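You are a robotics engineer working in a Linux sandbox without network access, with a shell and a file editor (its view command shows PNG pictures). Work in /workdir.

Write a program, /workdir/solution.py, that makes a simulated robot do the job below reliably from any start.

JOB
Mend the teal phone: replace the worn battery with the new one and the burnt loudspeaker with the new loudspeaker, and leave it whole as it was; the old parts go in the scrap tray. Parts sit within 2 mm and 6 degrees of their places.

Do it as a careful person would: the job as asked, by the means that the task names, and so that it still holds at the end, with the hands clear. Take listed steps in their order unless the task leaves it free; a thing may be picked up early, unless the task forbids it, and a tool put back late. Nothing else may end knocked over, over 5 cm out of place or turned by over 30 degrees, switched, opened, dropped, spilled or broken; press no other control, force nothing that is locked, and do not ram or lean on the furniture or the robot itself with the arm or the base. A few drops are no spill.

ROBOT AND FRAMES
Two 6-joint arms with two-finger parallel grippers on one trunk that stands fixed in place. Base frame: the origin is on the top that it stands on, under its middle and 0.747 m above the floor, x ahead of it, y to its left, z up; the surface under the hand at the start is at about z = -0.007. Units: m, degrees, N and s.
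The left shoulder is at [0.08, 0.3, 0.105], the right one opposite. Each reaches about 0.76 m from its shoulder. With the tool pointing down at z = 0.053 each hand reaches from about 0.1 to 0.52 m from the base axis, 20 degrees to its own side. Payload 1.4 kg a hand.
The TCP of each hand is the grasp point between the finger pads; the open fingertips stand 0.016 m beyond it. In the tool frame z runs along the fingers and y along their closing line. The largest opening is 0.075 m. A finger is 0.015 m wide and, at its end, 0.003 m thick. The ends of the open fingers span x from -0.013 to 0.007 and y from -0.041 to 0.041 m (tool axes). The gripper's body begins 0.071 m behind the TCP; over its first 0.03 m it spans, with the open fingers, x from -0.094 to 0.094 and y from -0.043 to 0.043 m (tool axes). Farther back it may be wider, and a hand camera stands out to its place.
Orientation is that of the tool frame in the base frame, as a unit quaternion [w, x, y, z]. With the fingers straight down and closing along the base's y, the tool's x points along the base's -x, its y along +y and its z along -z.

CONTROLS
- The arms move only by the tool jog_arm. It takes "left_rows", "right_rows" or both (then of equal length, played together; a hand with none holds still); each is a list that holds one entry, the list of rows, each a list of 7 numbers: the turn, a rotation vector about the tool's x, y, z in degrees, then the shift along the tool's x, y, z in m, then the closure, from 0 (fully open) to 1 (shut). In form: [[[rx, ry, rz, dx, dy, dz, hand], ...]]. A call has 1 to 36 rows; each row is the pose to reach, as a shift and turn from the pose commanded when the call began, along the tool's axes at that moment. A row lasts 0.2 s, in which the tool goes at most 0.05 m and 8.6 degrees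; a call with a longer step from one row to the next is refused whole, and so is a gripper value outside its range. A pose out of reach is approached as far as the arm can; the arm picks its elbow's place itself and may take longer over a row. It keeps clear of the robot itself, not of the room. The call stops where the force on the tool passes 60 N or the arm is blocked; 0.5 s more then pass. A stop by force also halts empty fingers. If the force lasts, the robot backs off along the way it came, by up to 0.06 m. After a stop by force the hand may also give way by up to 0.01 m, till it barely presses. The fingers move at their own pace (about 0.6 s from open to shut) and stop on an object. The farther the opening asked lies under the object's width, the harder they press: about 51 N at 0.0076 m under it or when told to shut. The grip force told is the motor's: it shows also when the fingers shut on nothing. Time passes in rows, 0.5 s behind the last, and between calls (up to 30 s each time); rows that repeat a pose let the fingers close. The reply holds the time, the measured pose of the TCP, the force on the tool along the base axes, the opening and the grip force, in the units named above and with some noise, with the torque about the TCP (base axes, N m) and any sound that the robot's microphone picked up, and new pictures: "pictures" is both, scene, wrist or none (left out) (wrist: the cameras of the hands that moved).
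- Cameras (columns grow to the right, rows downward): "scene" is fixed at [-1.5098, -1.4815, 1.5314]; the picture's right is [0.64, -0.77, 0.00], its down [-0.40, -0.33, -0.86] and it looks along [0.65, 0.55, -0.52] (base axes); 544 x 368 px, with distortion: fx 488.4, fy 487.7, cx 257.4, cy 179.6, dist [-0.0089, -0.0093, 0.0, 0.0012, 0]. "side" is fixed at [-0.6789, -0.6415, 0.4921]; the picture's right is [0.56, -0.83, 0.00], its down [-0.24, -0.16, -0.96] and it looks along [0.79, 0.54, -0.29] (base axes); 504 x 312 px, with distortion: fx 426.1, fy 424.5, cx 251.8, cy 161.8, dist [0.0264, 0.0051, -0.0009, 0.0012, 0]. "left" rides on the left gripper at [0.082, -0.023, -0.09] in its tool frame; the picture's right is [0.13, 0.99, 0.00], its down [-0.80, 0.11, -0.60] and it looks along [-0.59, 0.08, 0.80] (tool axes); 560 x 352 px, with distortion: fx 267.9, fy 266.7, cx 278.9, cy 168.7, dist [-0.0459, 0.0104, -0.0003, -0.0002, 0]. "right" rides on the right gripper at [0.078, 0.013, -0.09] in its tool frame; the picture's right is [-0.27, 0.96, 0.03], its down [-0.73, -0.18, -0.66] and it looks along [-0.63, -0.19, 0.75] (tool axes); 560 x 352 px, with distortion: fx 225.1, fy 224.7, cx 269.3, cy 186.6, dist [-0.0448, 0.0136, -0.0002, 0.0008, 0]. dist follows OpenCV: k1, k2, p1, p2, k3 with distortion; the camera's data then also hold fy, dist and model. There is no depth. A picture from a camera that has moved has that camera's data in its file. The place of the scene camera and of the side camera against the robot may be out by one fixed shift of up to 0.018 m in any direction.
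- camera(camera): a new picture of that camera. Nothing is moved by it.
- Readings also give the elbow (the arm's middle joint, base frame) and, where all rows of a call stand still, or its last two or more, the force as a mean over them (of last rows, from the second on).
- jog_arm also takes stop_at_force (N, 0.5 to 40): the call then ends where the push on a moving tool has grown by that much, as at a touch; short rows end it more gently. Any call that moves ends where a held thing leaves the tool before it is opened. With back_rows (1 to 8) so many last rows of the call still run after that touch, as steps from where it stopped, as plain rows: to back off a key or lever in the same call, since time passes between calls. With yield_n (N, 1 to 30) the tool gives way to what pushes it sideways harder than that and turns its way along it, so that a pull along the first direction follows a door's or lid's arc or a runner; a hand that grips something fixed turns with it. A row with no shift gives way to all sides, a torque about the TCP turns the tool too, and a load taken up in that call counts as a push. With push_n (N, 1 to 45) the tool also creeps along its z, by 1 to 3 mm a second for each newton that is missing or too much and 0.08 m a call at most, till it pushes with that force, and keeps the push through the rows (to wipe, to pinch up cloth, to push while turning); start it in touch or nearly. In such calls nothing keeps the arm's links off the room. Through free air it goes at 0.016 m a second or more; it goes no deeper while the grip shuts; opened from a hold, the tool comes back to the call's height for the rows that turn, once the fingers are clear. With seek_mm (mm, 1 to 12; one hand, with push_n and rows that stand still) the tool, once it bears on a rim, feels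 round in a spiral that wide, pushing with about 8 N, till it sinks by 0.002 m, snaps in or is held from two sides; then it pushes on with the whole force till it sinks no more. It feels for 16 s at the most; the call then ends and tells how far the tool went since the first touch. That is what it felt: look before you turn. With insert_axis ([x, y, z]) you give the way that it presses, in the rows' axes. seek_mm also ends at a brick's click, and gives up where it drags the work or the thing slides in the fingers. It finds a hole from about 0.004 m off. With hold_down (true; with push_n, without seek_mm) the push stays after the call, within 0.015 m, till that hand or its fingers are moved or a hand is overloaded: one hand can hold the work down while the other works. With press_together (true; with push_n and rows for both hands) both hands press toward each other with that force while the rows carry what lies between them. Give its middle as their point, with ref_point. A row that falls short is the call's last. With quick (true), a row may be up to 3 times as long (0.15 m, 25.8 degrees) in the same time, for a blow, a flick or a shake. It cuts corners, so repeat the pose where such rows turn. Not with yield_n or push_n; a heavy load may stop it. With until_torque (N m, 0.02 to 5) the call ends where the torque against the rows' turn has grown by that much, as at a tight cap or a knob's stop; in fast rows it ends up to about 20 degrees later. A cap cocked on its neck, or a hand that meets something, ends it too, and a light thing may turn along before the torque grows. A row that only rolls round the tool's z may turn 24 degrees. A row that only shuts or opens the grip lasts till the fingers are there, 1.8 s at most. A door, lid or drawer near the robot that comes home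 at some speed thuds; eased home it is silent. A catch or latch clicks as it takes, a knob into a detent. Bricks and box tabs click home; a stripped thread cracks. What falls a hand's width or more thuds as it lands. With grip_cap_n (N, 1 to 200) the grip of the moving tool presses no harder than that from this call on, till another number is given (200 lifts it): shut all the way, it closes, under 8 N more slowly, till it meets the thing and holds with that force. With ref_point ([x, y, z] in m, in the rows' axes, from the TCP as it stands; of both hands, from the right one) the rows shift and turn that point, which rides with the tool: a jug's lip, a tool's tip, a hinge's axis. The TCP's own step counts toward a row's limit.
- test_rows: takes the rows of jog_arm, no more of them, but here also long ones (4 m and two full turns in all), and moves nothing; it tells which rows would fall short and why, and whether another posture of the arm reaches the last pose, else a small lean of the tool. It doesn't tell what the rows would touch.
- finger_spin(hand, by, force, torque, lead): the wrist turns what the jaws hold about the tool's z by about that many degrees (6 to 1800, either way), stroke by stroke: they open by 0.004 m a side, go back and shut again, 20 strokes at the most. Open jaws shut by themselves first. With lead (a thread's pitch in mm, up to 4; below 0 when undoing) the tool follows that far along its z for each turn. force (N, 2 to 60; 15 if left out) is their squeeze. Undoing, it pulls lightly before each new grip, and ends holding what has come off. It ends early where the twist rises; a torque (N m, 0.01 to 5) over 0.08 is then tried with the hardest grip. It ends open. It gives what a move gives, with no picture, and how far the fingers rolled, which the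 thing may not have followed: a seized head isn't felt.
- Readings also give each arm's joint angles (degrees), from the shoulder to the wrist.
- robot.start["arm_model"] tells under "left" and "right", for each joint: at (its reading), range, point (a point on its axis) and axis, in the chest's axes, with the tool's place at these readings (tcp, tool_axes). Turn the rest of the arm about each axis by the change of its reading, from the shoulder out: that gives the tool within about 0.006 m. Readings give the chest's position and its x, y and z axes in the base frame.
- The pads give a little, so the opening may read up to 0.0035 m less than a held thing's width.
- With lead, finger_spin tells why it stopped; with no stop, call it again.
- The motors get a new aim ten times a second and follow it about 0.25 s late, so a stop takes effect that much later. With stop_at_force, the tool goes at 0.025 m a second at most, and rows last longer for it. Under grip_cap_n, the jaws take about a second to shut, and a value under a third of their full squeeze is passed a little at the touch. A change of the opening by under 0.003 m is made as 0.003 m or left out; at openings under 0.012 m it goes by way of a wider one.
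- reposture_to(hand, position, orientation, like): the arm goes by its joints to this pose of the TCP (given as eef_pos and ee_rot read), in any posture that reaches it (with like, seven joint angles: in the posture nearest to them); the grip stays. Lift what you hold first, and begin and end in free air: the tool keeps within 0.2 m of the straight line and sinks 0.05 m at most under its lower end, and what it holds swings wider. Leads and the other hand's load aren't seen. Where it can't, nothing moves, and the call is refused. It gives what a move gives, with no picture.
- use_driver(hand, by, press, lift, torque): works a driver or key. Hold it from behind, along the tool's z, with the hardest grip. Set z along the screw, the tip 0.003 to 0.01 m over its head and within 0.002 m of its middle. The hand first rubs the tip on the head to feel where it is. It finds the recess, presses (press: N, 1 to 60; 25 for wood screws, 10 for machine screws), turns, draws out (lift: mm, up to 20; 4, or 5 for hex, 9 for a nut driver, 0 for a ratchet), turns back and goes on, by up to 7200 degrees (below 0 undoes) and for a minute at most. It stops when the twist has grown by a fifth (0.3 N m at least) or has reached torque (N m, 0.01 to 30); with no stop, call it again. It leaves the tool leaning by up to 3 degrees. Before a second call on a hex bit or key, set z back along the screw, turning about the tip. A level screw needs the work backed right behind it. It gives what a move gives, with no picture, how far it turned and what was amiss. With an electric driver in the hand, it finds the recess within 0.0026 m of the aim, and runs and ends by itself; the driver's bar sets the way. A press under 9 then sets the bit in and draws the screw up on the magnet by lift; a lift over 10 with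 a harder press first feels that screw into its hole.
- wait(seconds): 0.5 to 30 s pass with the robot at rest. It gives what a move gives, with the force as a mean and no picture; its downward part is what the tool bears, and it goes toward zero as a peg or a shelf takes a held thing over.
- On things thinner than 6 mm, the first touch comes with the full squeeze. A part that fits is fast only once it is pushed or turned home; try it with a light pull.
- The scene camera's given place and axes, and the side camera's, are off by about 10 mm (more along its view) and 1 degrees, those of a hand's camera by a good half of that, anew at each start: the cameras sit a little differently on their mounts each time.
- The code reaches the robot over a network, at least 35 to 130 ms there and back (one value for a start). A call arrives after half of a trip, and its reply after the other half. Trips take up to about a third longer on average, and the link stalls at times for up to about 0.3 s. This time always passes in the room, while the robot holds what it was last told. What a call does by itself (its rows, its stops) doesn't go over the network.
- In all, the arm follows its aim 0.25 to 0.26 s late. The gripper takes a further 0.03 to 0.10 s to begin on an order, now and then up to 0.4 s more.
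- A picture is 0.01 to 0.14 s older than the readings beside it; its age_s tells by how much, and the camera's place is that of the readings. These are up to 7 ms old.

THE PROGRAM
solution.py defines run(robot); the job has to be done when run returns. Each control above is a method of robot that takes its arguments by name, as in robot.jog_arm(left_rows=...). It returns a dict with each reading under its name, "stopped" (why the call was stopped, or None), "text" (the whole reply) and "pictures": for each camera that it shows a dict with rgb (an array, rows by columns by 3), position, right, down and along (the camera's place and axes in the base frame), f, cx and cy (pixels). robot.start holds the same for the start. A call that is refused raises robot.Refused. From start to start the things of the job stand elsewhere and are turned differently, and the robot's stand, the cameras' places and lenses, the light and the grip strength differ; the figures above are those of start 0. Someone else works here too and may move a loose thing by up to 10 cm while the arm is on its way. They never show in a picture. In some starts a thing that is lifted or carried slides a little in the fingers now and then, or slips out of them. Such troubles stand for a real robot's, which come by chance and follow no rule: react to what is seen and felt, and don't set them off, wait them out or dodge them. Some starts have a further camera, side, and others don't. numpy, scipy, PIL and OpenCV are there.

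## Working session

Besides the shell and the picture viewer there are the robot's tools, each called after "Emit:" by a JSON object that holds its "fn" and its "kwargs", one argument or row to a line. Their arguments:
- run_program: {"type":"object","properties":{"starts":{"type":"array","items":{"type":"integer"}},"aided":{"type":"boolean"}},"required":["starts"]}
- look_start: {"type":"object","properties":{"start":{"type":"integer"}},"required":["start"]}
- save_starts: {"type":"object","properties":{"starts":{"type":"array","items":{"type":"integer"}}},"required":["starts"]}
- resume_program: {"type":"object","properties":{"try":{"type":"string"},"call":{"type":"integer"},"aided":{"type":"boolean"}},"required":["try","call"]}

Start 0 reads:
time_s: 0.0
left_eef_pos: [0.3996, 0.2922, 0.1176]
left_ee_rot: [0.001, -0.004, 1.0, -0.009]
left_wrist_force: [0.7, -0.3, -0.2]
left_ft_torque: [-0.02, -0.01, -0.01]
left_finger_gap: 0.0752
left_gripper_force: 0.1
left_joint angles: [0.7, 24.9, 0.0, 75.8, 79.2, 89.0, 1.2]
left_elbow: [0.1911, 0.298, 0.3442]
right_eef_pos: [0.4001, -0.2923, 0.122]
right_ee_rot: [-0.003, 0.004, 1.0, 0.01]
right_wrist_force: [-0.5, 1.2, 0.1]
right_ft_torque: [0.04, 0.0, 0.0]
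right_finger_gap: 0.0752
right_gripper_force: 0.0
right_joint angles: [0.6, 25.6, 0.0, 73.9, 80.8, 88.9, 1.1]
right_elbow: [0.1941, -0.2989, 0.343]
chest position: [0.0, -0.0, 0.1051]
chest axes: [[1.0, 0.0, 0.0], [0.0, 1.0, 0.0], [0.0, 0.0, 1.0]]
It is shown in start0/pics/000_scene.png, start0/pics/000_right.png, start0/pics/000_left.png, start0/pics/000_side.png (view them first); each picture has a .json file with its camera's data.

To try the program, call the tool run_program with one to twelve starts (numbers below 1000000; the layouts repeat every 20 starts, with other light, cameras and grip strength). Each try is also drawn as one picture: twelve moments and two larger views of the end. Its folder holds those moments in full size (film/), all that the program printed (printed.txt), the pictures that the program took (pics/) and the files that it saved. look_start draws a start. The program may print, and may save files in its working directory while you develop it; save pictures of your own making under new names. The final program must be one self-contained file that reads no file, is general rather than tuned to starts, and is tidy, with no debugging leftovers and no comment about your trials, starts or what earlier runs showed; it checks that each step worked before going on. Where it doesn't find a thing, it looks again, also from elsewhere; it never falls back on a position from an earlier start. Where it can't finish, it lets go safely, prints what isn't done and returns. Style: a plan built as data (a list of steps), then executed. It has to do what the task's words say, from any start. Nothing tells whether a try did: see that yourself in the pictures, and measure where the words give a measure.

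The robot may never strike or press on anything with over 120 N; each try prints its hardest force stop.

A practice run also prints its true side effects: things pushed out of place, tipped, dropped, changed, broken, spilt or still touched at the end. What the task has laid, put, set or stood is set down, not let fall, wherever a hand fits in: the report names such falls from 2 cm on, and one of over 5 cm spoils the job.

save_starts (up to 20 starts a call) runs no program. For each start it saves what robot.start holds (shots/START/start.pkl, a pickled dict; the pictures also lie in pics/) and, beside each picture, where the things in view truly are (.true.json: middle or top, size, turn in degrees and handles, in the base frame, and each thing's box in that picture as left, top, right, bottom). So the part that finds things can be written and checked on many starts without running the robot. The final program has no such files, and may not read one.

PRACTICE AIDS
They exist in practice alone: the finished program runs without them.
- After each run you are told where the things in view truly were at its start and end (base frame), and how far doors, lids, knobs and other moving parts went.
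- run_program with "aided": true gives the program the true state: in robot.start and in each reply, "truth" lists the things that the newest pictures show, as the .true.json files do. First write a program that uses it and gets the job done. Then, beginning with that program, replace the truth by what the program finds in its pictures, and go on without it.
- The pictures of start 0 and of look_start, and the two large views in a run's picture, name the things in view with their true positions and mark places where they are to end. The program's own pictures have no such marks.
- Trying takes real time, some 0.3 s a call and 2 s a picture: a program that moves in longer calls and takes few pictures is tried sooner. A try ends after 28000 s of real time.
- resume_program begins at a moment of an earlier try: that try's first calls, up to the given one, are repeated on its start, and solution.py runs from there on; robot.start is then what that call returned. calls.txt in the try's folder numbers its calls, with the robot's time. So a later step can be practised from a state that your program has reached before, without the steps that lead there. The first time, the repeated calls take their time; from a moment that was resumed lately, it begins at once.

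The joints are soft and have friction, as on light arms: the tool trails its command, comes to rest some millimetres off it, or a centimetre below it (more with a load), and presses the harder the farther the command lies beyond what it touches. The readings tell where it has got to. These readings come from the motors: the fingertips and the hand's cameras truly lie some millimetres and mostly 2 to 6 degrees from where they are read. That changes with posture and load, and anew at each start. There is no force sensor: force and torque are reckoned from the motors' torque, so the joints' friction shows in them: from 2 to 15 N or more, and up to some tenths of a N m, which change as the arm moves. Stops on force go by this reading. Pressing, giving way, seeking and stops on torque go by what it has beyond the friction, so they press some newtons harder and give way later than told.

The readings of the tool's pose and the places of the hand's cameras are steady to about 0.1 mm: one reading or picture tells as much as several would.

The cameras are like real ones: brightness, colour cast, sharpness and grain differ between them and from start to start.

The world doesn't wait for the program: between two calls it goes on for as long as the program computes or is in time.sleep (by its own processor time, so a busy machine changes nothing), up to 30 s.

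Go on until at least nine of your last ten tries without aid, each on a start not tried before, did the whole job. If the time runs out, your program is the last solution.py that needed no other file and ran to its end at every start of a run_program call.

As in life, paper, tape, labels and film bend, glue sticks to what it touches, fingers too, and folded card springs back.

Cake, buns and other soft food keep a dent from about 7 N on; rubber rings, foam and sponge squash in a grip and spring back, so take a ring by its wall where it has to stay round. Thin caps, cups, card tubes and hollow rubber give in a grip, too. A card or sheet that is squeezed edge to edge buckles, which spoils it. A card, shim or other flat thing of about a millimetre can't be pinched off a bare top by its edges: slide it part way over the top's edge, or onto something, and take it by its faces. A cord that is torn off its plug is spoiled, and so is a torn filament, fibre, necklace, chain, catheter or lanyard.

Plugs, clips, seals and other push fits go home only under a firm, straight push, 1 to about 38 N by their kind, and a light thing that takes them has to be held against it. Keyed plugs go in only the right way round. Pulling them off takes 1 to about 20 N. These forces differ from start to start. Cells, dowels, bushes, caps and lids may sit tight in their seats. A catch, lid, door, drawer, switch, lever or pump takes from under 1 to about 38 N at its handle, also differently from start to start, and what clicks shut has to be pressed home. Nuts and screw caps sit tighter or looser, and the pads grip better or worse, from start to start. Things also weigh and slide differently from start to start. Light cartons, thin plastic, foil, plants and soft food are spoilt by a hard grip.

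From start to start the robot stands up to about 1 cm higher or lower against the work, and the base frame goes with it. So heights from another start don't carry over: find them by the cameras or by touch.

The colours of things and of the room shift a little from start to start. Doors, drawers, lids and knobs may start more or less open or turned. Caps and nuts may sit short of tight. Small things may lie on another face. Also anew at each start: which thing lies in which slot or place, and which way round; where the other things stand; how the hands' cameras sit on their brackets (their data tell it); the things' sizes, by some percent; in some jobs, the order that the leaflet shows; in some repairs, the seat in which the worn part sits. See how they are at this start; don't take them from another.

```bash
cd /workdir; ls -laR . | head -50; cat start0/pics/*.json; nproc; free -g; python3 -c "import cv2, scipy, numpy; print(cv2.__version__, scipy.__version__, numpy.__version__)"; pip list 2>/dev/null
```

```text
.:
total 16
drwxr-xr-x  4 agent agent 4096 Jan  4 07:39 .
drwxr-xr-x 22 root  root  4096 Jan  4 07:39 ..
drwxr-xr-x  2 agent agent 4096 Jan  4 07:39 pics
drwxr-xr-x  3 agent agent 4096 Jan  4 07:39 start0

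./pics:
total 8
drwxr-xr-x 2 agent agent 4096 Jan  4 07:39 .
drwxr-xr-x 4 agent agent 4096 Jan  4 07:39 ..

./start0:
total 12
drwxr-xr-x 3 agent agent 4096 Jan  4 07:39 .
drwxr-xr-x 4 agent agent 4096 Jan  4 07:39 ..
drwxr-xr-x 2 agent agent 4096 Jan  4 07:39 pics

./start0/pics:
total 1024
drwxr-xr-x 2 agent agent   4096 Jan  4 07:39 .
drwxr-xr-x 3 agent agent   4096 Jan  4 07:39 ..
-rw-r--r-- 1 agent agent    278 Jan  1  1970 000_left.json
-rw-r--r-- 1 agent agent 265752 Jan  1  1970 000_left.png
-rw-r--r-- 1 agent agent    279 Jan  1  1970 000_right.json
-rw-r--r-- 1 agent agent 237069 Jan  1  1970 000_right.png
-rw-r--r-- 1 agent agent    275 Jan  1  1970 000_scene.json
-rw-r--r-- 1 agent agent 306120 Jan  1  1970 000_scene.png
-rw-r--r-- 1 agent agent    278 Jan  1  1970 000_side.json
-rw-r--r-- 1 agent agent 209924 Jan  1  1970 000_side.png
{"position": [0.3181, 0.2727, 0.2083], "right": [-0.1411, 0.9899, -0.0188], "down": [0.7936, 0.1244, 0.5957], "along": [0.5919, 0.0691, -0.803], "f": 267.9, "cx": 278.9, "cy": 168.7, "fy": 266.7, "dist": [-0.0459, 0.0104, -0.0003, -0.0002, 0], "model": "radial", "age_s": 0.013}{"position": [0.3227, -0.2818, 0.2125], "right": [0.2756, 0.9613, -0.0078], "down": [0.7303, -0.204, 0.6519], "along": [0.6251, -0.1853, -0.7582], "f": 225.1, "cx": 269.3, "cy": 186.6, "fy": 224.7, "dist": [-0.0448, 0.0136, -0.0002, 0.0008, 0], "model": "radial", "age_s": 0.037}{"position": [-1.5098, -1.4815, 1.5314], "right": [0.6441, -0.765, 0.0], "down": [-0.3957, -0.3332, -0.8558], "along": [0.6547, 0.5512, -0.5173], "f": 488.4, "cx": 257.4, "cy": 179.6, "fy": 487.7, "dist": [-0.0089, -0.0093, 0.0, 0.0012, 0], "model": "radial", "age_s": 0.064}{"position": [-0.6789, -0.6415, 0.4921], "right": [0.5614, -0.8276, 0.0], "down": [-0.2389, -0.1621, -0.9574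], "along": [0.7923, 0.5374, -0.2887], "f": 426.1, "cx": 251.8, "cy": 161.8, "fy": 424.5, "dist": [0.0264, 0.0051, -0.0009, 0.0012, 0], "model": "radial", "age_s": 0.092}2
               total        used        free      shared  buff/cache   available
Mem:               3           0           3           0           0           3
Swap:              0           0           0
4.12.0 1.16.1 2.3.5
```

View /workdir/start0/pics/000_scene.png

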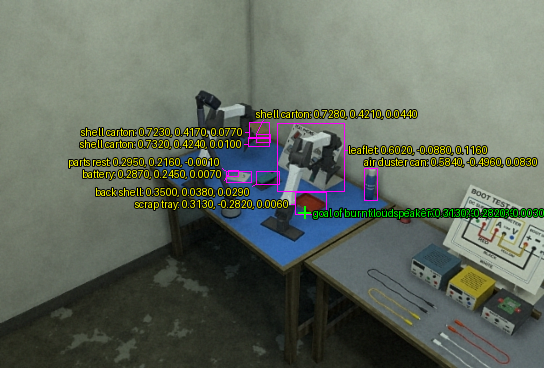

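View /workdir/start0/pics/000_right.png

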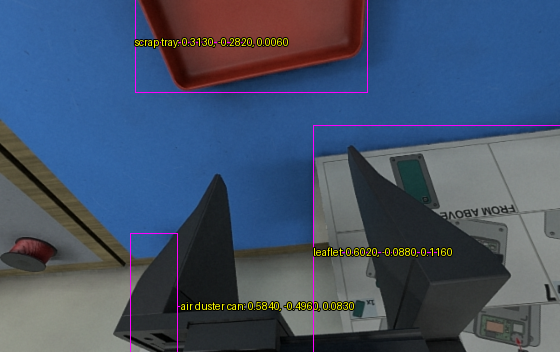

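View /workdir/start0/pics/000_left.png

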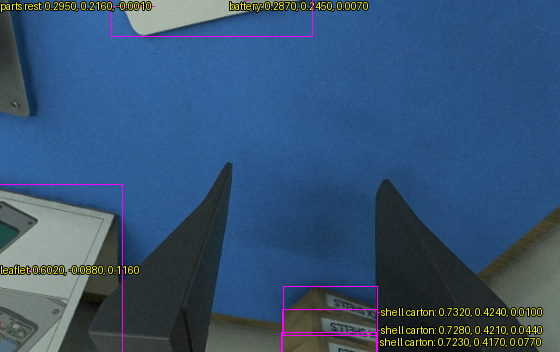

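View /workdir/start0/pics/000_side.png

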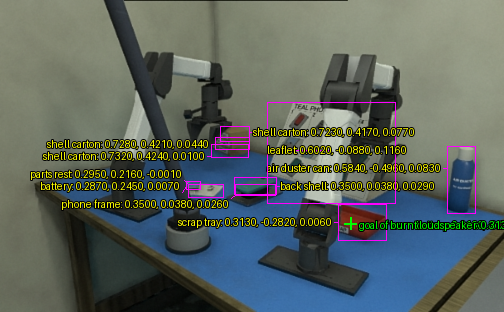

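Emit:
{"fn": "save_starts", "kwargs": {
  "starts": [0,1,2,3,4,5,6,7,8,9,10,11,12,13,14,15,16,17,18,19]
}}

```text
shots/0: start.pkl, pics/000_scene.true.json, pics/000_right.true.json, pics/000_left.true.json, pics/000_side.true.json
shots/1: start.pkl, pics/000_scene.true.json, pics/000_right.true.json, pics/000_left.true.json, pics/000_side.true.json
shots/2: start.pkl, pics/000_scene.true.json, pics/000_right.true.json, pics/000_left.true.json, pics/000_side.true.json
shots/3: start.pkl, pics/000_scene.true.json, pics/000_right.true.json, pics/000_left.true.json, pics/000_side.true.json
shots/4: start.pkl, 
shots/5: start.pkl, pics/000_scene.true.json, pics/000_right.true.json, pics/000_left.true.json, pics/000_side.true.json
shots/6: start.pkl, pics/000_scene.true.json, pics/000_right.true.json, pics/000_left.true.json, pics/000_side.true.json
shots/7: start.pkl, pics/000_scene.true.json, pics/000_right.true.json, pics/000_left.true.json, pics/000_side.true.json
shots/8: start.pkl, pics/000_scene.true.json, pics/000_right.true.json, pics/000_left.true.json, pics/000_side.true.json
shots/9: start.pkl, pics/000_scene.true.json, pics/000_right.true.json, pics/000_left.true.json, pics/000_side.true.json
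start 10: the simulator could not run this start; take another
shots/11: start.pkl, pics/000_scene.true.json, pics/000_right.true.json, pics/000_left.true.json, pics/000_side.true.json
shots/12: start.pkl, pics/000_scene.true.json, pics/000_right.true.json, pics/000_left.true.json, pics/000_side.true.json
shots/13: start.pkl, pics/000_scene.true.json, pics/000_right.true.json, pics/000_left.true.json, pics/000_side.true.json
shots/14: start.pkl, pics/000_scene.true.json, pics/000_right.true.json, pics/000_left.true.json, pics/000_side.true.json
shots/15: start.pkl, pics/000_scene.true.json, pics/000_right.true.json, pics/000_left.true.json, pics/000_side.true.json
shots/16: start.pkl, pics/000_scene.true.json, pics/000_right.true.json, pics/000_left.true.json, pics/000_side.true.json
shots/17: start.pkl, pics/000_scene.true.json, pics/000_right.true.json, pics/000_left.true.json, pics/000_side.true.json
shots/18: start.pkl, pics/000_scene.true.json, pics/000_right.true.json, pics/000_left.true.json, pics/000_side.true.json
shots/19: start.pkl, pics/000_scene.true.json, pics/000_right.true.json, pics/000_left.true.json, pics/000_side.true.json
```

Emit:
{"fn": "look_start", "kwargs": {
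  "start": 1
}}

```text
time_s: 0.0
left_eef_pos: [0.3997, 0.2925, 0.1095]
left_ee_rot: [0.001, -0.004, 1.0, -0.01]
left_wrist_force: [-0.2, -0.2, 0.4]
left_ft_torque: [-0.03, -0.01, -0.02]
left_finger_gap: 0.0751
left_gripper_force: 0.0
left_joint angles: [0.6, 24.9, 0.0, 77.6, 77.4, 88.9, 1.0]
left_elbow: [0.191, 0.2989, 0.3451]
right_eef_pos: [0.4005, -0.2922, 0.1218]
right_ee_rot: [-0.003, 0.004, 1.0, 0.01]
right_wrist_force: [-0.3, -0.8, 0.0]
right_ft_torque: [-0.02, 0.01, -0.03]
right_finger_gap: 0.0751
right_gripper_force: 0.0
right_joint angles: [0.6, 25.6, 0.0, 73.9, 80.8, 88.8, 0.9]
right_elbow: [0.1941, -0.299, 0.343]
chest position: [0.0, 0.0, 0.105]
chest axes: [[1.0, 0.0, 0.0], [0.0, 1.0, 0.0], [0.0, 0.0, 1.0]]
pictures: runs/002_start1/pics/000_scene.png, runs/002_start1/pics/000_right.png, runs/002_start1/pics/000_left.png, runs/002_start1/pics/000_side.png
```

```bash
cd /workdir; ls shots/* shots/4/* | head -80; for c in scene side left right; do echo; echo $c; cat shots/0/pics/000_$c.true.json; done; python3 -c "
import pickle
d=pickle.load(open('shots/0/start.pkl','rb'))
for k,v in d.items():
    if k!='pictures': print(k,repr(v))
for k,v in d['pictures'].items():
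    print(k,{a:(b if a!='rgb' else b.shape) for a,b in v.items()})
"
```

```text
shots/4/start.pkl

shots/0:
pics
start.pkl

shots/1:
pics
start.pkl

shots/11:
pics
start.pkl

shots/12:
pics
start.pkl

shots/13:
pics
start.pkl

shots/14:
pics
start.pkl

shots/15:
pics
start.pkl

shots/16:
pics
start.pkl

shots/17:
pics
start.pkl

shots/18:
pics
start.pkl

shots/19:
pics
start.pkl

shots/2:
pics
start.pkl

shots/3:
pics
start.pkl

shots/4:
pics
start.pkl

shots/4/pics:
000_left.json
000_left.png
000_right.json
000_right.png
000_scene.json
000_scene.png
000_side.json
000_side.png

shots/5:
pics
start.pkl

shots/6:
pics
start.pkl

shots/7:
pics
start.pkl


scene
{"time_s": 0.0, "things": [{"name": "phone frame", "centre": [0.35, 0.038, 0.026], "size": [0.062, 0.131, 0.005], "yaw": -100.0, "tilt": 0, "foot_top_z": [0.024, 0.028]}, {"name": "battery", "centre": [0.287, 0.245, 0.007], "size": [0.05, 0.063, 0.004], "yaw": 127.0, "tilt": 0, "foot_top_z": [0.005, 0.009], "box": [228, 170, 238, 176]}, {"name": "back shell", "centre": [0.35, 0.038, 0.029], "size": [0.062, 0.131, 0.008], "yaw": -100.0, "tilt": 0, "foot_top_z": [0.025, 0.034], "box": [256, 171, 279, 184]}, {"name": "scrap", "top": [0.313, -0.282, -0.003], "size": [0.145, 0.112], "yaw": -97.0}, {"name": "scrap tray", "centre": [0.313, -0.282, 0.006], "size": [0.151, 0.118, 0.027], "yaw": -97.0, "tilt": 0, "foot_top_z": [-0.007, 0.02], "box": [295, 192, 326, 214]}, {"name": "parts rest", "centre": [0.295, 0.216, -0.001], "size": [0.13, 0.1, 0.012], "yaw": -71.0, "tilt": 0, "foot_top_z": [-0.007, 0.005], "box": [226, 171, 251, 182]}, {"name": "air duster can", "centre": [0.584, -0.496, 0.083], "size": [0.056, 0.056, 0.181], "yaw": -68.0, "tilt": 0, "foot_top_z": [-0.007, 0.174], "box": [364, 168, 377, 200]}, {"name": "leaflet",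 "centre": [0.602, -0.088, 0.116], "size": [0.388, 0.178, 0.245], "yaw": -100.0, "tilt": 0, "foot_top_z": [-0.007, 0.238], "box": [277, 123, 344, 191]}, {"name": "shell carton", "centre": [0.723, 0.417, 0.077], "size": [0.159, 0.088, 0.034], "yaw": -111.0, "tilt": 0, "foot_top_z": [0.06, 0.094], "box": [249, 122, 269, 138]}, {"name": "shell carton", "centre": [0.728, 0.421, 0.044], "size": [0.159, 0.088, 0.034], "yaw": -106.0, "tilt": 0, "foot_top_z": [0.027, 0.06], "box": [256, 134, 270, 142]}, {"name": "shell carton", "centre": [0.732, 0.424, 0.01], "size": [0.159, 0.088, 0.034], "yaw": -113.0, "tilt": 0, "foot_top_z": [-0.007, 0.027], "box": [248, 137, 269, 146]}]}
side
{"time_s": 0.0, "things": [{"name": "phone frame", "centre": [0.35, 0.038, 0.026], "size": [0.062, 0.131, 0.005], "yaw": -100.0, "tilt": 0, "foot_top_z": [0.024, 0.028], "box": [235, 184, 275, 195]}, {"name": "battery", "centre": [0.287, 0.245, 0.007], "size": [0.05, 0.063, 0.004], "yaw": 127.0, "tilt": 0, "foot_top_z": [0.005, 0.009], "box": [186, 181, 200, 189]}, {"name": "back shell", "centre": [0.35, 0.038, 0.029], "size": [0.062, 0.131, 0.008], "yaw": -100.0, "tilt": 0, "foot_top_z": [0.025, 0.034], "box": [234, 177, 276, 194]}, {"name": "scrap", "top": [0.313, -0.282, -0.003], "size": [0.145, 0.112], "yaw": -97.0}, {"name": "scrap tray", "centre": [0.313, -0.282, 0.006], "size": [0.151, 0.118, 0.027], "yaw": -97.0, "tilt": 0, "foot_top_z": [-0.007, 0.02], "box": [338, 204, 386, 240]}, {"name": "parts rest", "centre": [0.295, 0.216, -0.001], "size": [0.13, 0.1, 0.012], "yaw": -71.0, "tilt": 0, "foot_top_z": [-0.007, 0.005], "box": [188, 184, 223, 197]}, {"name": "air duster can", "centre": [0.584, -0.496, 0.083], "size": [0.056, 0.056, 0.181], "yaw": -68.0, "tilt": 0, "foot_top_z": [-0.007, 0.174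], "box": [447, 146, 475, 213]}, {"name": "leaflet", "centre": [0.602, -0.088, 0.116], "size": [0.388, 0.178, 0.245], "yaw": -100.0, "tilt": 0, "foot_top_z": [-0.007, 0.238], "box": [267, 102, 395, 203]}, {"name": "shell carton", "centre": [0.723, 0.417, 0.077], "size": [0.159, 0.088, 0.034], "yaw": -111.0, "tilt": 0, "foot_top_z": [0.06, 0.094], "box": [220, 126, 249, 141]}, {"name": "shell carton", "centre": [0.728, 0.421, 0.044], "size": [0.159, 0.088, 0.034], "yaw": -106.0, "tilt": 0, "foot_top_z": [0.027, 0.06], "box": [215, 137, 249, 149]}, {"name": "shell carton", "centre": [0.732, 0.424, 0.01], "size": [0.159, 0.088, 0.034], "yaw": -113.0, "tilt": 0, "foot_top_z": [-0.007, 0.027], "box": [211, 144, 248, 157]}]}
left
{"time_s": 0.0, "things": [{"name": "phone frame", "centre": [0.35, 0.038, 0.026], "size": [0.062, 0.131, 0.005], "yaw": -100.0, "tilt": 0, "foot_top_z": [0.024, 0.028]}, {"name": "battery", "centre": [0.287, 0.245, 0.007], "size": [0.05, 0.063, 0.004], "yaw": 127.0, "tilt": 0, "foot_top_z": [0.005, 0.009], "box": [229, -22, 266, -5]}, {"name": "back shell", "centre": [0.35, 0.038, 0.029], "size": [0.062, 0.131, 0.008], "yaw": -100.0, "tilt": 0, "foot_top_z": [0.025, 0.034]}, {"name": "scrap", "top": [0.313, -0.282, -0.003], "size": [0.145, 0.112], "yaw": -97.0}, {"name": "scrap tray", "centre": [0.313, -0.282, 0.006], "size": [0.151, 0.118, 0.027], "yaw": -97.0, "tilt": 0, "foot_top_z": [-0.007, 0.02]}, {"name": "parts rest", "centre": [0.295, 0.216, -0.001], "size": [0.13, 0.1, 0.012], "yaw": -71.0, "tilt": 0, "foot_top_z": [-0.007, 0.005], "box": [111, -22, 312, 36]}, {"name": "air duster can", "centre": [0.584, -0.496, 0.083], "size": [0.056, 0.056, 0.181], "yaw": -68.0, "tilt": 0, "foot_top_z": [-0.007, 0.174]}, {"name": "leaflet", "centre": [0.602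, -0.088, 0.116], "size": [0.388, 0.178, 0.245], "yaw": -100.0, "tilt": 0, "foot_top_z": [-0.007, 0.238], "box": [-21, 184, 122, 357]}, {"name": "shell carton", "centre": [0.723, 0.417, 0.077], "size": [0.159, 0.088, 0.034], "yaw": -111.0, "tilt": 0, "foot_top_z": [0.06, 0.094], "box": [281, 332, 376, 359]}, {"name": "shell carton", "centre": [0.728, 0.421, 0.044], "size": [0.159, 0.088, 0.034], "yaw": -106.0, "tilt": 0, "foot_top_z": [0.027, 0.06], "box": [282, 309, 377, 357]}, {"name": "shell carton", "centre": [0.732, 0.424, 0.01], "size": [0.159, 0.088, 0.034], "yaw": -113.0, "tilt": 0, "foot_top_z": [-0.007, 0.027], "box": [283, 286, 377, 335]}]}
right
{"time_s": 0.0, "things": [{"name": "phone frame", "centre": [0.35, 0.038, 0.026], "size": [0.062, 0.131, 0.005], "yaw": -100.0, "tilt": 0, "foot_top_z": [0.024, 0.028]}, {"name": "battery", "centre": [0.287, 0.245, 0.007], "size": [0.05, 0.063, 0.004], "yaw": 127.0, "tilt": 0, "foot_top_z": [0.005, 0.009]}, {"name": "back shell", "centre": [0.35, 0.038, 0.029], "size": [0.062, 0.131, 0.008], "yaw": -100.0, "tilt": 0, "foot_top_z": [0.025, 0.034]}, {"name": "scrap", "top": [0.313, -0.282, -0.003], "size": [0.145, 0.112], "yaw": -97.0}, {"name": "scrap tray", "centre": [0.313, -0.282, 0.006], "size": [0.151, 0.118, 0.027], "yaw": -97.0, "tilt": 0, "foot_top_z": [-0.007, 0.02], "box": [135, -3, 367, 92]}, {"name": "parts rest", "centre": [0.295, 0.216, -0.001], "size": [0.13, 0.1, 0.012], "yaw": -71.0, "tilt": 0, "foot_top_z": [-0.007, 0.005]}, {"name": "air duster can", "centre": [0.584, -0.496, 0.083], "size": [0.056, 0.056, 0.181], "yaw": -68.0, "tilt": 0, "foot_top_z": [-0.007, 0.174], "box": [130, 233, 177, 376]}, {"name": "leaflet", "centre": [0.602, -0.088, 0.116], "size": [0.388, 0.178, 0.245], "yaw": -100.0, "tilt":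 0, "foot_top_z": [-0.007, 0.238], "box": [313, 125, 576, 378]}, {"name": "shell carton", "centre": [0.723, 0.417, 0.077], "size": [0.159, 0.088, 0.034], "yaw": -111.0, "tilt": 0, "foot_top_z": [0.06, 0.094]}, {"name": "shell carton", "centre": [0.728, 0.421, 0.044], "size": [0.159, 0.088, 0.034], "yaw": -106.0, "tilt": 0, "foot_top_z": [0.027, 0.06]}, {"name": "shell carton", "centre": [0.732, 0.424, 0.01], "size": [0.159, 0.088, 0.034], "yaw": -113.0, "tilt": 0, "foot_top_z": [-0.007, 0.027]}]}stopped None
text 'time_s: 0.0\nleft_eef_pos: [0.3996, 0.2922, 0.1176]\nleft_ee_rot: [0.001, -0.004, 1.0, -0.009]\nleft_wrist_force: [0.7, -0.3, -0.2]\nleft_ft_torque: [-0.02, -0.01, -0.01]\nleft_finger_gap: 0.0752\nleft_gripper_force: 0.1\nleft_joint angles: [0.7, 24.9, 0.0, 75.8, 79.2, 89.0, 1.2]\nleft_elbow: [0.1911, 0.298, 0.3442]\nright_eef_pos: [0.4001, -0.2923, 0.122]\nright_ee_rot: [-0.003, 0.004, 1.0, 0.01]\nright_wrist_force: [-0.5, 1.2, 0.1]\nright_ft_torque: [0.04, 0.0, 0.0]\nright_finger_gap: 0.0752\nright_gripper_force: 0.0\nright_joint angles: [0.6, 25.6, 0.0, 73.9, 80.8, 88.9, 1.1]\nright_elbow: [0.1941, -0.2989, 0.343]\nchest position: [0.0, -0.0, 0.1051]\nchest axes: [[1.0, 0.0, 0.0], [0.0, 1.0, 0.0], [0.0, 0.0, 1.0]]'
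time_s 0.0
left_eef_pos [0.3996, 0.2922, 0.1176]
left_ee_rot [0.001, -0.004, 1.0, -0.009]
left_wrist_force [0.7, -0.3, -0.2]
left_ft_torque [-0.02, -0.01, -0.01]
left_finger_gap 0.0752
left_gripper_force 0.1
left_joint angles [0.7, 24.9, 0.0, 75.8, 79.2, 89.0, 1.2]
left_elbow [0.1911, 0.298, 0.3442]
right_eef_pos [0.4001, -0.2923, 0.122]
right_ee_rot [-0.003, 0.004, 1.0, 0.01]
right_wrist_force [-0.5, 1.2, 0.1]
right_ft_torque [0.04, 0.0, 0.0]
right_finger_gap 0.0752
right_gripper_force 0.0
right_joint angles [0.6, 25.6, 0.0, 73.9, 80.8, 88.9, 1.1]
right_elbow [0.1941, -0.2989, 0.343]
chest position [0.0, -0.0, 0.1051]
chest axes [[1.0, 0.0, 0.0], [0.0, 1.0, 0.0], [0.0, 0.0, 1.0]]
arm_model {'left': {'at': [0.66, 24.92, 0.0, 75.8, 79.15, 88.98, 1.18], 'range': [[-148.0, 173.0], [-88.0, 118.0], [0.0, 0.0], [2.0, 175.0], [-88.0, 88.0], [2.0, 178.0], [-118.0, 118.0]], 'point': [[0.06, 0.3, -0.0409], [0.08, 0.2997, 0.0], [0.08, 0.2997, 0.0], [0.1912, 0.2985, 0.2395], [0.4431, 0.2956, 0.2529], [0.4828, 0.2951, 0.1789], [0.4433, 0.295, 0.1436]], 'axis': [[0.0, 0.0, -1.0], [0.0115, 0.9999, 0.0], [0.0, 0.0, 0.0], [0.0115, 0.9999, 0.0], [0.0115, 0.9999, 0.0], [0.9999, -0.0115, 0.0023], [-0.0021, 0.0179, 0.9998]], 'slides': [False, False, False, False, False, False, False], 'tcp': [0.3996, 0.2922, 0.0125], 'tool_axes': [[-1.0, -0.0091, -0.0019], [-0.009, 0.9998, -0.0179], [0.0021, -0.0179, -0.9998]]}, 'right': {'at': [0.59, 25.58, 0.0, 73.89, 80.84, 88.94, 1.06], 'range': [[-148.0, 173.0], [-88.0, 118.0], [0.0, 0.0], [2.0, 175.0], [-88.0, 88.0], [2.0, 178.0], [-118.0, 118.0]], 'point': [[0.06, -0.3, -0.0409], [0.08, -0.2998, 0.0], [0.08, -0.2998, 0.0], [0.194, -0.2986, 0.2382], [0.4455, -0.296, 0.2571], [0.4846, -0.2956, 0.1828], [0.4449, -0.2954, 0.1478]], 'axis': [[0.0, 0.0, 1.0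], [-0.0104, 0.9999, 0.0], [0.0, 0.0, 0.0], [-0.0104, 0.9999, 0.0], [-0.0104, 0.9999, 0.0], [-0.9999, -0.0104, 0.0054], [-0.0056, 0.0185, -0.9998]], 'slides': [False, False, False, False, False, False, False], 'tcp': [0.4002, -0.2926, 0.017], 'tool_axes': [[-1.0, 0.008, 0.0057], [0.0081, 0.9998, 0.0184], [-0.0056, 0.0185, -0.9998]]}}
scene {'position': array([-1.5098, -1.4815,  1.5314]), 'right': array([ 0.6441, -0.765 ,  0.    ]), 'down': array([-0.3957, -0.3332, -0.8558]), 'along': array([ 0.6547,  0.5512, -0.5173]), 'f': 488.4, 'cx': 257.4, 'cy': 179.6, 'fy': 487.7, 'dist': array([-0.0089, -0.0093,  0.    ,  0.0012,  0.    ]), 'model': 'radial', 'age_s': 0.064, 'rgb': (368, 544, 3)}
right {'position': array([ 0.3227, -0.2818,  0.2125]), 'right': array([ 0.2756,  0.9613, -0.0078]), 'down': array([ 0.7303, -0.204 ,  0.6519]), 'along': array([ 0.6251, -0.1853, -0.7582]), 'f': 225.1, 'cx': 269.3, 'cy': 186.6, 'fy': 224.7, 'dist': array([-0.0448,  0.0136, -0.0002,  0.0008,  0.    ]), 'model': 'radial', 'age_s': 0.037, 'rgb': (352, 560, 3)}
left {'position': array([0.3181, 0.2727, 0.2083]), 'right': array([-0.1411,  0.9899, -0.0188]), 'down': array([0.7936, 0.1244, 0.5957]), 'along': array([ 0.5919,  0.0691, -0.803 ]), 'f': 267.9, 'cx': 278.9, 'cy': 168.7, 'fy': 266.7, 'dist': array([-0.0459,  0.0104, -0.0003, -0.0002,  0.    ]), 'model': 'radial', 'age_s': 0.013, 'rgb': (352, 560, 3)}
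side {'position': array([-0.6789, -0.6415,  0.4921]), 'right': array([ 0.5614, -0.8276,  0.    ]), 'down': array([-0.2389, -0.1621, -0.9574]), 'along': array([ 0.7923,  0.5374, -0.2887]), 'f': 426.1, 'cx': 251.8, 'cy': 161.8, 'fy': 424.5, 'dist': array([ 0.0264,  0.0051, -0.0009,  0.0012,  0.    ]), 'model': 'radial', 'age_s': 0.092, 'rgb': (312, 504, 3)}
```

View /workdir/runs/002_start1/pics/000_side.png

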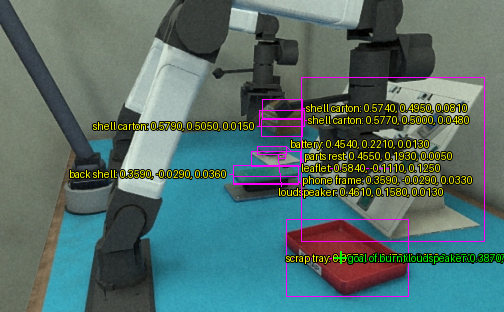

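```bash
cd /workdir; cat > lay.py <<'E'
import json,glob,pickle,numpy as np
for s in range(20):
    fs=glob.glob(f'shots/{s}/pics/*.true.json')
    T={}
    for f in fs:
        for t in json.load(open(f))['things']:
            T[(t['name'],tuple(t.get('centre',t.get('top'))))]=t
    print('==',s)
    for (n,c),t in sorted(T.items()):
        if n in('scrap','shell carton'):continue
        print('  ',n,c,t['size'],t['yaw'],t.get('foot_top_z'),{k:v for k,v in t.items() if k not in('name','centre','size','yaw','foot_top_z','box','tilt')})
    try:
        d=pickle.load(open(f'shots/{s}/start.pkl','rb'))
        print('  ',d['left_eef_pos'],d['right_eef_pos'],[(k,v['rgb'].shape[:2],v['f']) for k,v in d['pictures'].items()])
    except Exception as e: print(e)
E
python3 lay.py
```

```text
== 0
   air duster can (0.584, -0.496, 0.083) [0.056, 0.056, 0.181] -68.0 [-0.007, 0.174] {}
   back shell (0.35, 0.038, 0.029) [0.062, 0.131, 0.008] -100.0 [0.025, 0.034] {}
   battery (0.287, 0.245, 0.007) [0.05, 0.063, 0.004] 127.0 [0.005, 0.009] {}
   leaflet (0.602, -0.088, 0.116) [0.388, 0.178, 0.245] -100.0 [-0.007, 0.238] {}
   parts rest (0.295, 0.216, -0.001) [0.13, 0.1, 0.012] -71.0 [-0.007, 0.005] {}
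   phone frame (0.35, 0.038, 0.026) [0.062, 0.131, 0.005] -100.0 [0.024, 0.028] {}
   scrap tray (0.313, -0.282, 0.006) [0.151, 0.118, 0.027] -97.0 [-0.007, 0.02] {}
   [0.3996, 0.2922, 0.1176] [0.4001, -0.2923, 0.122] [('scene', (368, 544), 488.4), ('right', (352, 560), 225.1), ('left', (352, 560), 267.9), ('side', (312, 504), 426.1)]
== 1
   air duster can (0.653, -0.549, 0.085) [0.051, 0.051, 0.173] -44.0 [-0.002, 0.171] {}
   back shell (0.359, -0.029, 0.036) [0.064, 0.136, 0.009] -87.0 [0.032, 0.04] {}
   battery (0.454, 0.221, 0.013) [0.052, 0.066, 0.004] -79.0 [0.011, 0.015] {}
   leaflet (0.584, -0.111, 0.125) [0.401, 0.184, 0.253] -90.0 [-0.002, 0.252] {}
   loudspeaker (0.461, 0.158, 0.013) [0.022, 0.014, 0.004] -87.0 [0.011, 0.015] {}
   parts rest (0.455, 0.193, 0.005) [0.134, 0.094, 0.013] -82.0 [-0.002, 0.011] {}
   phone frame (0.359, -0.029, 0.033) [0.064, 0.136, 0.005] -87.0 [0.03, 0.035] {}
   scrap tray (0.387, -0.347, 0.01) [0.16, 0.119, 0.024] -80.0 [-0.002, 0.022] {}
   [0.3997, 0.2925, 0.1095] [0.4005, -0.2922, 0.1218] [('scene', (368, 544), 498.2), ('right', (352, 560), 232.1), ('left', (352, 560), 245.7), ('side', (312, 504), 421.9)]
== 2
   air duster can (0.725, -0.353, 0.088) [0.05, 0.05, 0.192] -66.0 [-0.008, 0.184] {}
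   back shell (0.337, 0.072, 0.029) [0.062, 0.132, 0.008] -77.0 [0.024, 0.033] {}
   battery (0.295, 0.229, 0.007) [0.05, 0.064, 0.004] -76.0 [0.005, 0.009] {}
   leaflet (0.515, 0.185, 0.131) [0.44, 0.202, 0.278] -78.0 [-0.008, 0.269] {}
   loudspeaker (0.298, 0.168, 0.007) [0.021, 0.014, 0.004] -78.0 [0.005, 0.009] {}
   parts rest (0.296, 0.204, -0.002) [0.13, 0.094, 0.013] -77.0 [-0.008, 0.005] {}
   phone frame (0.337, 0.072, 0.025) [0.062, 0.132, 0.005] -77.0 [0.023, 0.028] {}
   scrap tray (0.414, -0.232, 0.003) [0.158, 0.122, 0.023] -60.0 [-0.008, 0.015] {}
   [0.3886, 0.2199, 0.1394] [0.4009, -0.2925, 0.1218] [('scene', (368, 544), 469.3), ('right', (352, 560), 242.8), ('left', (352, 560), 206.0), ('side', (312, 504), 426.1)]
== 3
   air duster can (0.536, -0.464, 0.077) [0.055, 0.055, 0.169] -148.0 [-0.008, 0.162] {}
   back shell (0.269, 0.062, 0.028) [0.061, 0.129, 0.008] -98.0 [0.024, 0.032] {}
   battery (0.188, 0.252, 0.007) [0.049, 0.062, 0.004] -91.0 [0.004, 0.009] {}
   leaflet (0.527, 0.066, 0.118) [0.399, 0.183, 0.252] -103.0 [-0.008, 0.244] {}
   loudspeaker (0.209, 0.196, 0.007) [0.021, 0.013, 0.004] -67.0 [0.004, 0.009] {}
   parts rest (0.194, 0.229, -0.002) [0.133, 0.096, 0.012] -65.0 [-0.008, 0.004] {}
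   phone frame (0.269, 0.062, 0.025) [0.061, 0.129, 0.005] -98.0 [0.023, 0.027] {}
   scrap tray (0.258, -0.229, 0.005) [0.151, 0.126, 0.025] -95.0 [-0.008, 0.017] {}
   wire spool (0.469, -0.713, 0.008) [0.055, 0.055, 0.032] 82.0 [-0.008, 0.024] {}
   [0.3988, 0.2915, 0.1161] [0.3992, -0.2935, 0.1225] [('scene', (368, 544), 464.9), ('right', (352, 560), 248.3), ('left', (352, 560), 264.1), ('side', (312, 504), 412.4)]
== 4
   [0.3883, 0.2199, 0.124] [0.3987, -0.2915, 0.1222] [('scene', (368, 544), 406.5), ('right', (352, 560), 246.3), ('left', (352, 560), 232.1), ('side', (312, 504), 417.7)]
== 5
   air duster can (0.613, -0.421, 0.078) [0.054, 0.054, 0.175] -75.0 [-0.009, 0.166] {}
   back shell (0.345, 0.073, 0.028) [0.064, 0.135, 0.009] -91.0 [0.024, 0.033] {}
   battery (0.342, 0.241, 0.005) [0.052, 0.066, 0.004] -137.0 [0.003, 0.007] {}
   leaflet (0.598, 0.115, 0.116) [0.398, 0.183, 0.252] -88.0 [-0.009, 0.242] {}
   loudspeaker (0.303, 0.191, 0.005) [0.022, 0.014, 0.004] -124.0 [0.003, 0.007] {}
   parts rest (0.325, 0.22, -0.003) [0.135, 0.098, 0.012] -124.0 [-0.009, 0.003] {}
   phone frame (0.345, 0.073, 0.025) [0.064, 0.135, 0.005] -91.0 [0.023, 0.027] {}
   scrap tray (0.36, -0.248, 0.003) [0.16, 0.123, 0.025] -94.0 [-0.009, 0.016] {}
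   [0.3971, 0.2917, 0.115] [0.3995, -0.2929, 0.122] [('scene', (368, 544), 478.7), ('right', (352, 560), 224.7), ('left', (352, 560), 258.5), ('side', (312, 504), 437.4)]
== 6
   air duster can (0.511, -0.671, 0.087) [0.054, 0.054, 0.184] -138.0 [-0.005, 0.179] {}
   back shell (0.266, -0.076, 0.031) [0.061, 0.129, 0.008] -98.0 [0.027, 0.035] {}
   battery (0.343, 0.081, 0.009) [0.049, 0.063, 0.004] 80.0 [0.007, 0.011] {}
   leaflet (0.516, 0.006, 0.134) [0.439, 0.202, 0.278] -98.0 [-0.005, 0.273] {}
   loudspeaker (0.329, 0.016, 0.009) [0.021, 0.013, 0.004] 70.0 [0.007, 0.011] {}
   parts rest (0.34, 0.053, 0.001) [0.139, 0.095, 0.012] -103.0 [-0.005, 0.007] {}
   phone frame (0.266, -0.076, 0.028) [0.061, 0.129, 0.005] -98.0 [0.026, 0.03] {}
   scrap tray (0.231, -0.387, 0.007) [0.173, 0.12, 0.023] -87.0 [-0.005, 0.018] {}
   [0.3991, 0.2918, 0.1251] [0.3984, -0.2933, 0.1221] [('scene', (368, 544), 488.4), ('right', (352, 560), 255.1), ('left', (352, 560), 256.8), ('side', (312, 504), 430.4)]
== 7
   air duster can (0.755, -0.331, 0.084) [0.051, 0.051, 0.168] -87.0 [0.0, 0.168] {}
   back shell (0.354, 0.109, 0.035) [0.059, 0.126, 0.008] -81.0 [0.031, 0.039] {}
   battery (0.269, 0.351, 0.014) [0.048, 0.061, 0.004] 121.0 [0.012, 0.016] {}
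   leaflet (0.62, 0.208, 0.142) [0.452, 0.207, 0.285] -83.0 [0.0, 0.285] {}
   loudspeaker (0.279, 0.289, 0.014) [0.02, 0.013, 0.004] 79.0 [0.012, 0.016] {}
   parts rest (0.271, 0.322, 0.006) [0.138, 0.092, 0.012] -75.0 [0.0, 0.012] {}
   phone frame (0.354, 0.109, 0.032) [0.059, 0.126, 0.004] -81.0 [0.03, 0.034] {}
   scrap tray (0.411, -0.192, 0.012) [0.173, 0.127, 0.024] -85.0 [0.0, 0.024] {}
   [0.3991, 0.2912, 0.1134] [0.3981, -0.2932, 0.1259] [('scene', (368, 544), 419.9), ('right', (352, 560), 206.2), ('left', (352, 560), 272.6), ('side', (312, 504), 434.7)]
== 8
   air duster can (0.641, -0.308, 0.085) [0.052, 0.052, 0.187] -104.0 [-0.008, 0.179] {}
   back shell (0.264, 0.128, 0.03) [0.064, 0.135, 0.009] -79.0 [0.026, 0.034] {}
   battery (0.206, 0.385, 0.007) [0.052, 0.066, 0.004] -49.0 [0.005, 0.009] {}
   leaflet (0.507, 0.058, 0.126) [0.425, 0.195, 0.268] -86.0 [-0.008, 0.26] {}
   loudspeaker (0.259, 0.343, 0.007) [0.022, 0.014, 0.004] -50.0 [0.005, 0.009] {}
   parts rest (0.23, 0.369, -0.002) [0.139, 0.098, 0.013] -45.0 [-0.008, 0.005] {}
   phone frame (0.264, 0.128, 0.026) [0.064, 0.135, 0.005] -79.0 [0.024, 0.029] {}
   scrap tray (0.342, -0.162, 0.005) [0.167, 0.129, 0.027] -79.0 [-0.008, 0.019] {}
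   [0.3986, 0.2918, 0.1226] [0.4005, -0.2942, 0.1226] [('scene', (368, 544), 478.7), ('right', (352, 560), 259.8), ('left', (352, 560), 233.7), ('side', (312, 504), 434.7)]
== 9
   back shell (0.267, -0.133, 0.027) [0.061, 0.13, 0.008] -104.0 [0.023, 0.031] {}
   battery (0.277, 0.048, 0.005) [0.05, 0.063, 0.004] -140.0 [0.003, 0.007] {}
   leaflet (0.503, -0.095, 0.113) [0.389, 0.178, 0.246] -112.0 [-0.009, 0.236] {}
   loudspeaker (0.227, 0.014, 0.005) [0.021, 0.013, 0.004] -143.0 [0.003, 0.007] {}
   parts rest (0.257, 0.035, -0.003) [0.131, 0.094, 0.012] -138.0 [-0.009, 0.003] {}
   phone frame (0.267, -0.133, 0.024) [0.061, 0.13, 0.005] -104.0 [0.021, 0.026] {}
   scrap tray (0.204, -0.437, 0.003) [0.173, 0.118, 0.024] -111.0 [-0.009, 0.015] {}
   [0.3995, 0.2915, 0.1181] [0.3077, -0.2931, 0.124] [('scene', (368, 544), 488.4), ('right', (352, 560), 258.7), ('left', (352, 560), 213.6), ('side', (312, 504), 426.1)]
== 10
[Errno 2] No such file or directory: 'shots/10/start.pkl'
== 11
   air duster can (0.549, -0.435, 0.075) [0.049, 0.049, 0.167] -118.0 [-0.009, 0.158] {}
   back shell (0.316, 0.067, 0.027) [0.061, 0.129, 0.008] -99.0 [0.023, 0.031] {}
   battery (0.338, 0.347, 0.005) [0.049, 0.062, 0.004] -129.0 [0.003, 0.007] {}
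   leaflet (0.546, 0.137, 0.125) [0.423, 0.194, 0.267] -98.0 [-0.009, 0.258] {}
   loudspeaker (0.323, 0.287, 0.005) [0.021, 0.013, 0.004] 77.0 [0.003, 0.007] {}
   parts rest (0.329, 0.322, -0.003) [0.132, 0.099, 0.012] -104.0 [-0.009, 0.003] {}
   phone frame (0.316, 0.067, 0.024) [0.061, 0.129, 0.005] -99.0 [0.021, 0.026] {}
   scrap tray (0.295, -0.242, 0.004) [0.168, 0.115, 0.027] -92.0 [-0.009, 0.017] {}
   wire spool (0.506, -0.71, 0.006) [0.052, 0.052, 0.029] -99.0 [-0.009, 0.02] {}
   [0.3982, 0.2921, 0.1144] [0.3983, -0.2925, 0.1217] [('scene', (368, 544), 441.0), ('right', (352, 560), 229.2), ('left', (352, 560), 261.3), ('side', (312, 504), 434.7)]
== 12
   air duster can (0.766, -0.266, 0.087) [0.05, 0.05, 0.185] -128.0 [-0.005, 0.18] {}
   back shell (0.334, 0.112, 0.03) [0.059, 0.126, 0.008] -75.0 [0.026, 0.034] {}
   battery (0.274, 0.35, 0.009) [0.048, 0.061, 0.004] -88.0 [0.007, 0.011] {}
   leaflet (0.547, 0.186, 0.125) [0.412, 0.189, 0.26] -69.0 [-0.005, 0.255] {}
   loudspeaker (0.279, 0.293, 0.009) [0.02, 0.013, 0.004] 105.0 [0.007, 0.011] {}
   parts rest (0.278, 0.328, 0.001) [0.131, 0.095, 0.012] -83.0 [-0.005, 0.007] {}
   phone frame (0.334, 0.112, 0.027) [0.059, 0.126, 0.004] -75.0 [0.025, 0.029] {}
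   scrap tray (0.444, -0.164, 0.008) [0.153, 0.113, 0.027] -90.0 [-0.005, 0.022] {}
   [0.3908, 0.2187, 0.1246] [0.4006, -0.2924, 0.1216] [('scene', (368, 544), 474.0), ('right', (352, 560), 240.5), ('left', (352, 560), 206.8), ('side', (312, 504), 434.7)]
== 13
   air duster can (0.586, -0.589, 0.082) [0.05, 0.05, 0.171] -44.0 [-0.004, 0.167] {}
   back shell (0.343, -0.093, 0.031) [0.059, 0.126, 0.008] -94.0 [0.027, 0.035] {}
   battery (0.333, 0.131, 0.011) [0.048, 0.061, 0.004] -74.0 [0.009, 0.013] {}
   leaflet (0.547, -0.023, 0.126) [0.411, 0.188, 0.259] -95.0 [-0.004, 0.255] {}
   loudspeaker (0.338, 0.073, 0.011) [0.02, 0.013, 0.004] 106.0 [0.009, 0.013] {}
   parts rest (0.337, 0.108, 0.002) [0.131, 0.098, 0.013] -79.0 [-0.004, 0.009] {}
   phone frame (0.343, -0.093, 0.028) [0.059, 0.126, 0.004] -94.0 [0.026, 0.03] {}
   scrap tray (0.324, -0.414, 0.009) [0.164, 0.119, 0.026] -95.0 [-0.004, 0.022] {}
   [0.3992, 0.293, 0.1154] [0.3991, -0.2922, 0.1221] [('scene', (368, 544), 480.2), ('right', (352, 560), 218.8), ('left', (352, 560), 258.9), ('side', (312, 504), 417.7)]
== 14
   air duster can (0.608, -0.508, 0.083) [0.054, 0.054, 0.185] -100.0 [-0.009, 0.176] {}
   back shell (0.291, 0.038, 0.027) [0.06, 0.128, 0.008] -93.0 [0.023, 0.031] {}
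   battery (0.303, 0.268, 0.006) [0.049, 0.062, 0.004] 121.0 [0.004, 0.008] {}
   leaflet (0.53, 0.15, 0.122) [0.415, 0.19, 0.262] -87.0 [-0.009, 0.253] {}
   loudspeaker (0.341, 0.215, 0.006) [0.021, 0.013, 0.004] 132.0 [0.004, 0.008] {}
   parts rest (0.321, 0.248, -0.002) [0.139, 0.094, 0.013] -55.0 [-0.009, 0.004] {}
   phone frame (0.291, 0.038, 0.023) [0.06, 0.128, 0.005] -93.0 [0.021, 0.026] {}
   scrap tray (0.298, -0.278, 0.003) [0.169, 0.113, 0.023] -86.0 [-0.009, 0.014] {}
   [0.398, 0.2923, 0.1156] [0.3992, -0.2932, 0.1216] [('scene', (368, 544), 488.4), ('right', (352, 560), 241.7), ('left', (352, 560), 216.2), ('side', (312, 504), 421.9)]
== 15
   air duster can (0.741, -0.444, 0.084) [0.054, 0.054, 0.173] -32.0 [-0.002, 0.171] {}
   back shell (0.352, 0.058, 0.035) [0.063, 0.134, 0.009] -84.0 [0.031, 0.04] {}
   battery (0.263, 0.319, 0.013) [0.051, 0.065, 0.004] -91.0 [0.011, 0.015] {}
   leaflet (0.571, 0.107, 0.124) [0.4, 0.183, 0.253] -79.0 [-0.002, 0.25] {}
   parts rest (0.256, 0.292, 0.004) [0.135, 0.098, 0.013] -96.0 [-0.002, 0.011] {}
   phone frame (0.352, 0.058, 0.032) [0.063, 0.134, 0.005] -84.0 [0.029, 0.034] {}
   scrap tray (0.409, -0.266, 0.011) [0.165, 0.126, 0.026] -94.0 [-0.002, 0.023] {}
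   [0.3996, 0.2918, 0.1154] [0.4, -0.2924, 0.1222] [('scene', (368, 544), 474.0), ('right', (352, 560), 246.1), ('left', (352, 560), 222.9), ('side', (312, 504), 417.7)]
== 16
   air duster can (0.701, -0.33, 0.086) [0.05, 0.05, 0.191] -50.0 [-0.01, 0.181] {}
   back shell (0.304, 0.064, 0.025) [0.059, 0.126, 0.008] -79.0 [0.021, 0.029] {}
   battery (0.247, 0.299, 0.004) [0.048, 0.061, 0.004] 91.0 [0.002, 0.006] {}
   leaflet (0.529, 0.19, 0.126) [0.43, 0.197, 0.272] -83.0 [-0.01, 0.262] {}
   loudspeaker (0.242, 0.229, 0.004) [0.02, 0.013, 0.004] -107.0 [0.002, 0.006] {}
   parts rest (0.244, 0.266, -0.004) [0.138, 0.093, 0.012] -92.0 [-0.01, 0.002] {}
   phone frame (0.304, 0.064, 0.022) [0.059, 0.126, 0.004] -79.0 [0.02, 0.024] {}
   scrap tray (0.399, -0.211, 0.002) [0.164, 0.121, 0.023] -98.0 [-0.01, 0.013] {}
   [0.3977, 0.2925, 0.1152] [0.3988, -0.2923, 0.1221] [('scene', (368, 544), 508.2), ('right', (352, 560), 216.3), ('left', (352, 560), 244.6), ('side', (312, 504), 413.6)]
== 17
   air duster can (0.729, -0.355, 0.093) [0.056, 0.056, 0.192] -83.0 [-0.003, 0.189] {}
   back shell (0.355, 0.031, 0.034) [0.063, 0.135, 0.009] -76.0 [0.03, 0.038] {}
   battery (0.196, 0.123, 0.012) [0.052, 0.065, 0.004] 102.0 [0.009, 0.014] {}
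   leaflet (0.592, 0.158, 0.131) [0.427, 0.196, 0.27] -80.0 [-0.003, 0.266] {}
   loudspeaker (0.2, 0.056, 0.012) [0.022, 0.014, 0.004] 86.0 [0.009, 0.014] {}
   parts rest (0.198, 0.092, 0.003) [0.139, 0.093, 0.013] -82.0 [-0.003, 0.009] {}
   phone frame (0.355, 0.031, 0.031) [0.063, 0.135, 0.005] -76.0 [0.028, 0.033] {}
   scrap tray (0.468, -0.242, 0.008) [0.163, 0.116, 0.024] -61.0 [-0.003, 0.02] {}
   [0.3981, 0.2918, 0.1165] [0.4001, -0.2921, 0.1229] [('scene', (368, 544), 498.2), ('right', (352, 560), 242.3), ('left', (352, 560), 207.2), ('side', (312, 504), 434.7)]
== 18
   air duster can (0.63, -0.418, 0.085) [0.056, 0.056, 0.19] -104.0 [-0.01, 0.18] {}
   back shell (0.339, 0.04, 0.027) [0.062, 0.132, 0.008] -85.0 [0.023, 0.031] {}
   battery (0.321, 0.209, 0.005) [0.05, 0.064, 0.004] -33.0 [0.003, 0.007] {}
   leaflet (0.547, 0.176, 0.12) [0.412, 0.189, 0.26] -84.0 [-0.01, 0.251] {}
   loudspeaker (0.361, 0.154, 0.005) [0.021, 0.014, 0.004] -52.0 [0.003, 0.007] {}
   parts rest (0.338, 0.184, -0.004) [0.136, 0.096, 0.013] -45.0 [-0.01, 0.003] {}
   phone frame (0.339, 0.04, 0.024) [0.062, 0.132, 0.005] -85.0 [0.021, 0.026] {}
   scrap tray (0.37, -0.237, 0.002) [0.17, 0.12, 0.023] -68.0 [-0.01, 0.013] {}
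   [0.3996, 0.292, 0.1162] [0.3985, -0.2927, 0.122] [('scene', (368, 544), 428.1), ('right', (352, 560), 217.2), ('left', (352, 560), 226.7), ('side', (312, 504), 430.4)]
== 19
   air duster can (0.745, -0.479, 0.078) [0.054, 0.054, 0.171] -116.0 [-0.007, 0.164] {}
   back shell (0.35, 0.015, 0.03) [0.062, 0.132, 0.008] -81.0 [0.026, 0.034] {}
   battery (0.182, 0.124, 0.007) [0.05, 0.064, 0.004] -88.0 [0.005, 0.009] {}
   leaflet (0.577, 0.12, 0.122) [0.41, 0.188, 0.259] -79.0 [-0.007, 0.252] {}
   loudspeaker (0.199, 0.067, 0.007) [0.021, 0.014, 0.004] 96.0 [0.005, 0.009] {}
   parts rest (0.189, 0.104, -0.001) [0.132, 0.094, 0.012] -79.0 [-0.007, 0.005] {}
   phone frame (0.35, 0.015, 0.026) [0.062, 0.132, 0.005] -81.0 [0.024, 0.029] {}
   scrap tray (0.422, -0.255, 0.005) [0.17, 0.117, 0.025] -83.0 [-0.007, 0.018] {}
   [0.3999, 0.2917, 0.1152] [0.3979, -0.2933, 0.1222] [('scene', (368, 544), 478.7), ('right', (352, 560), 240.3), ('left', (352, 560), 234.6), ('side', (312, 504), 434.7)]
```

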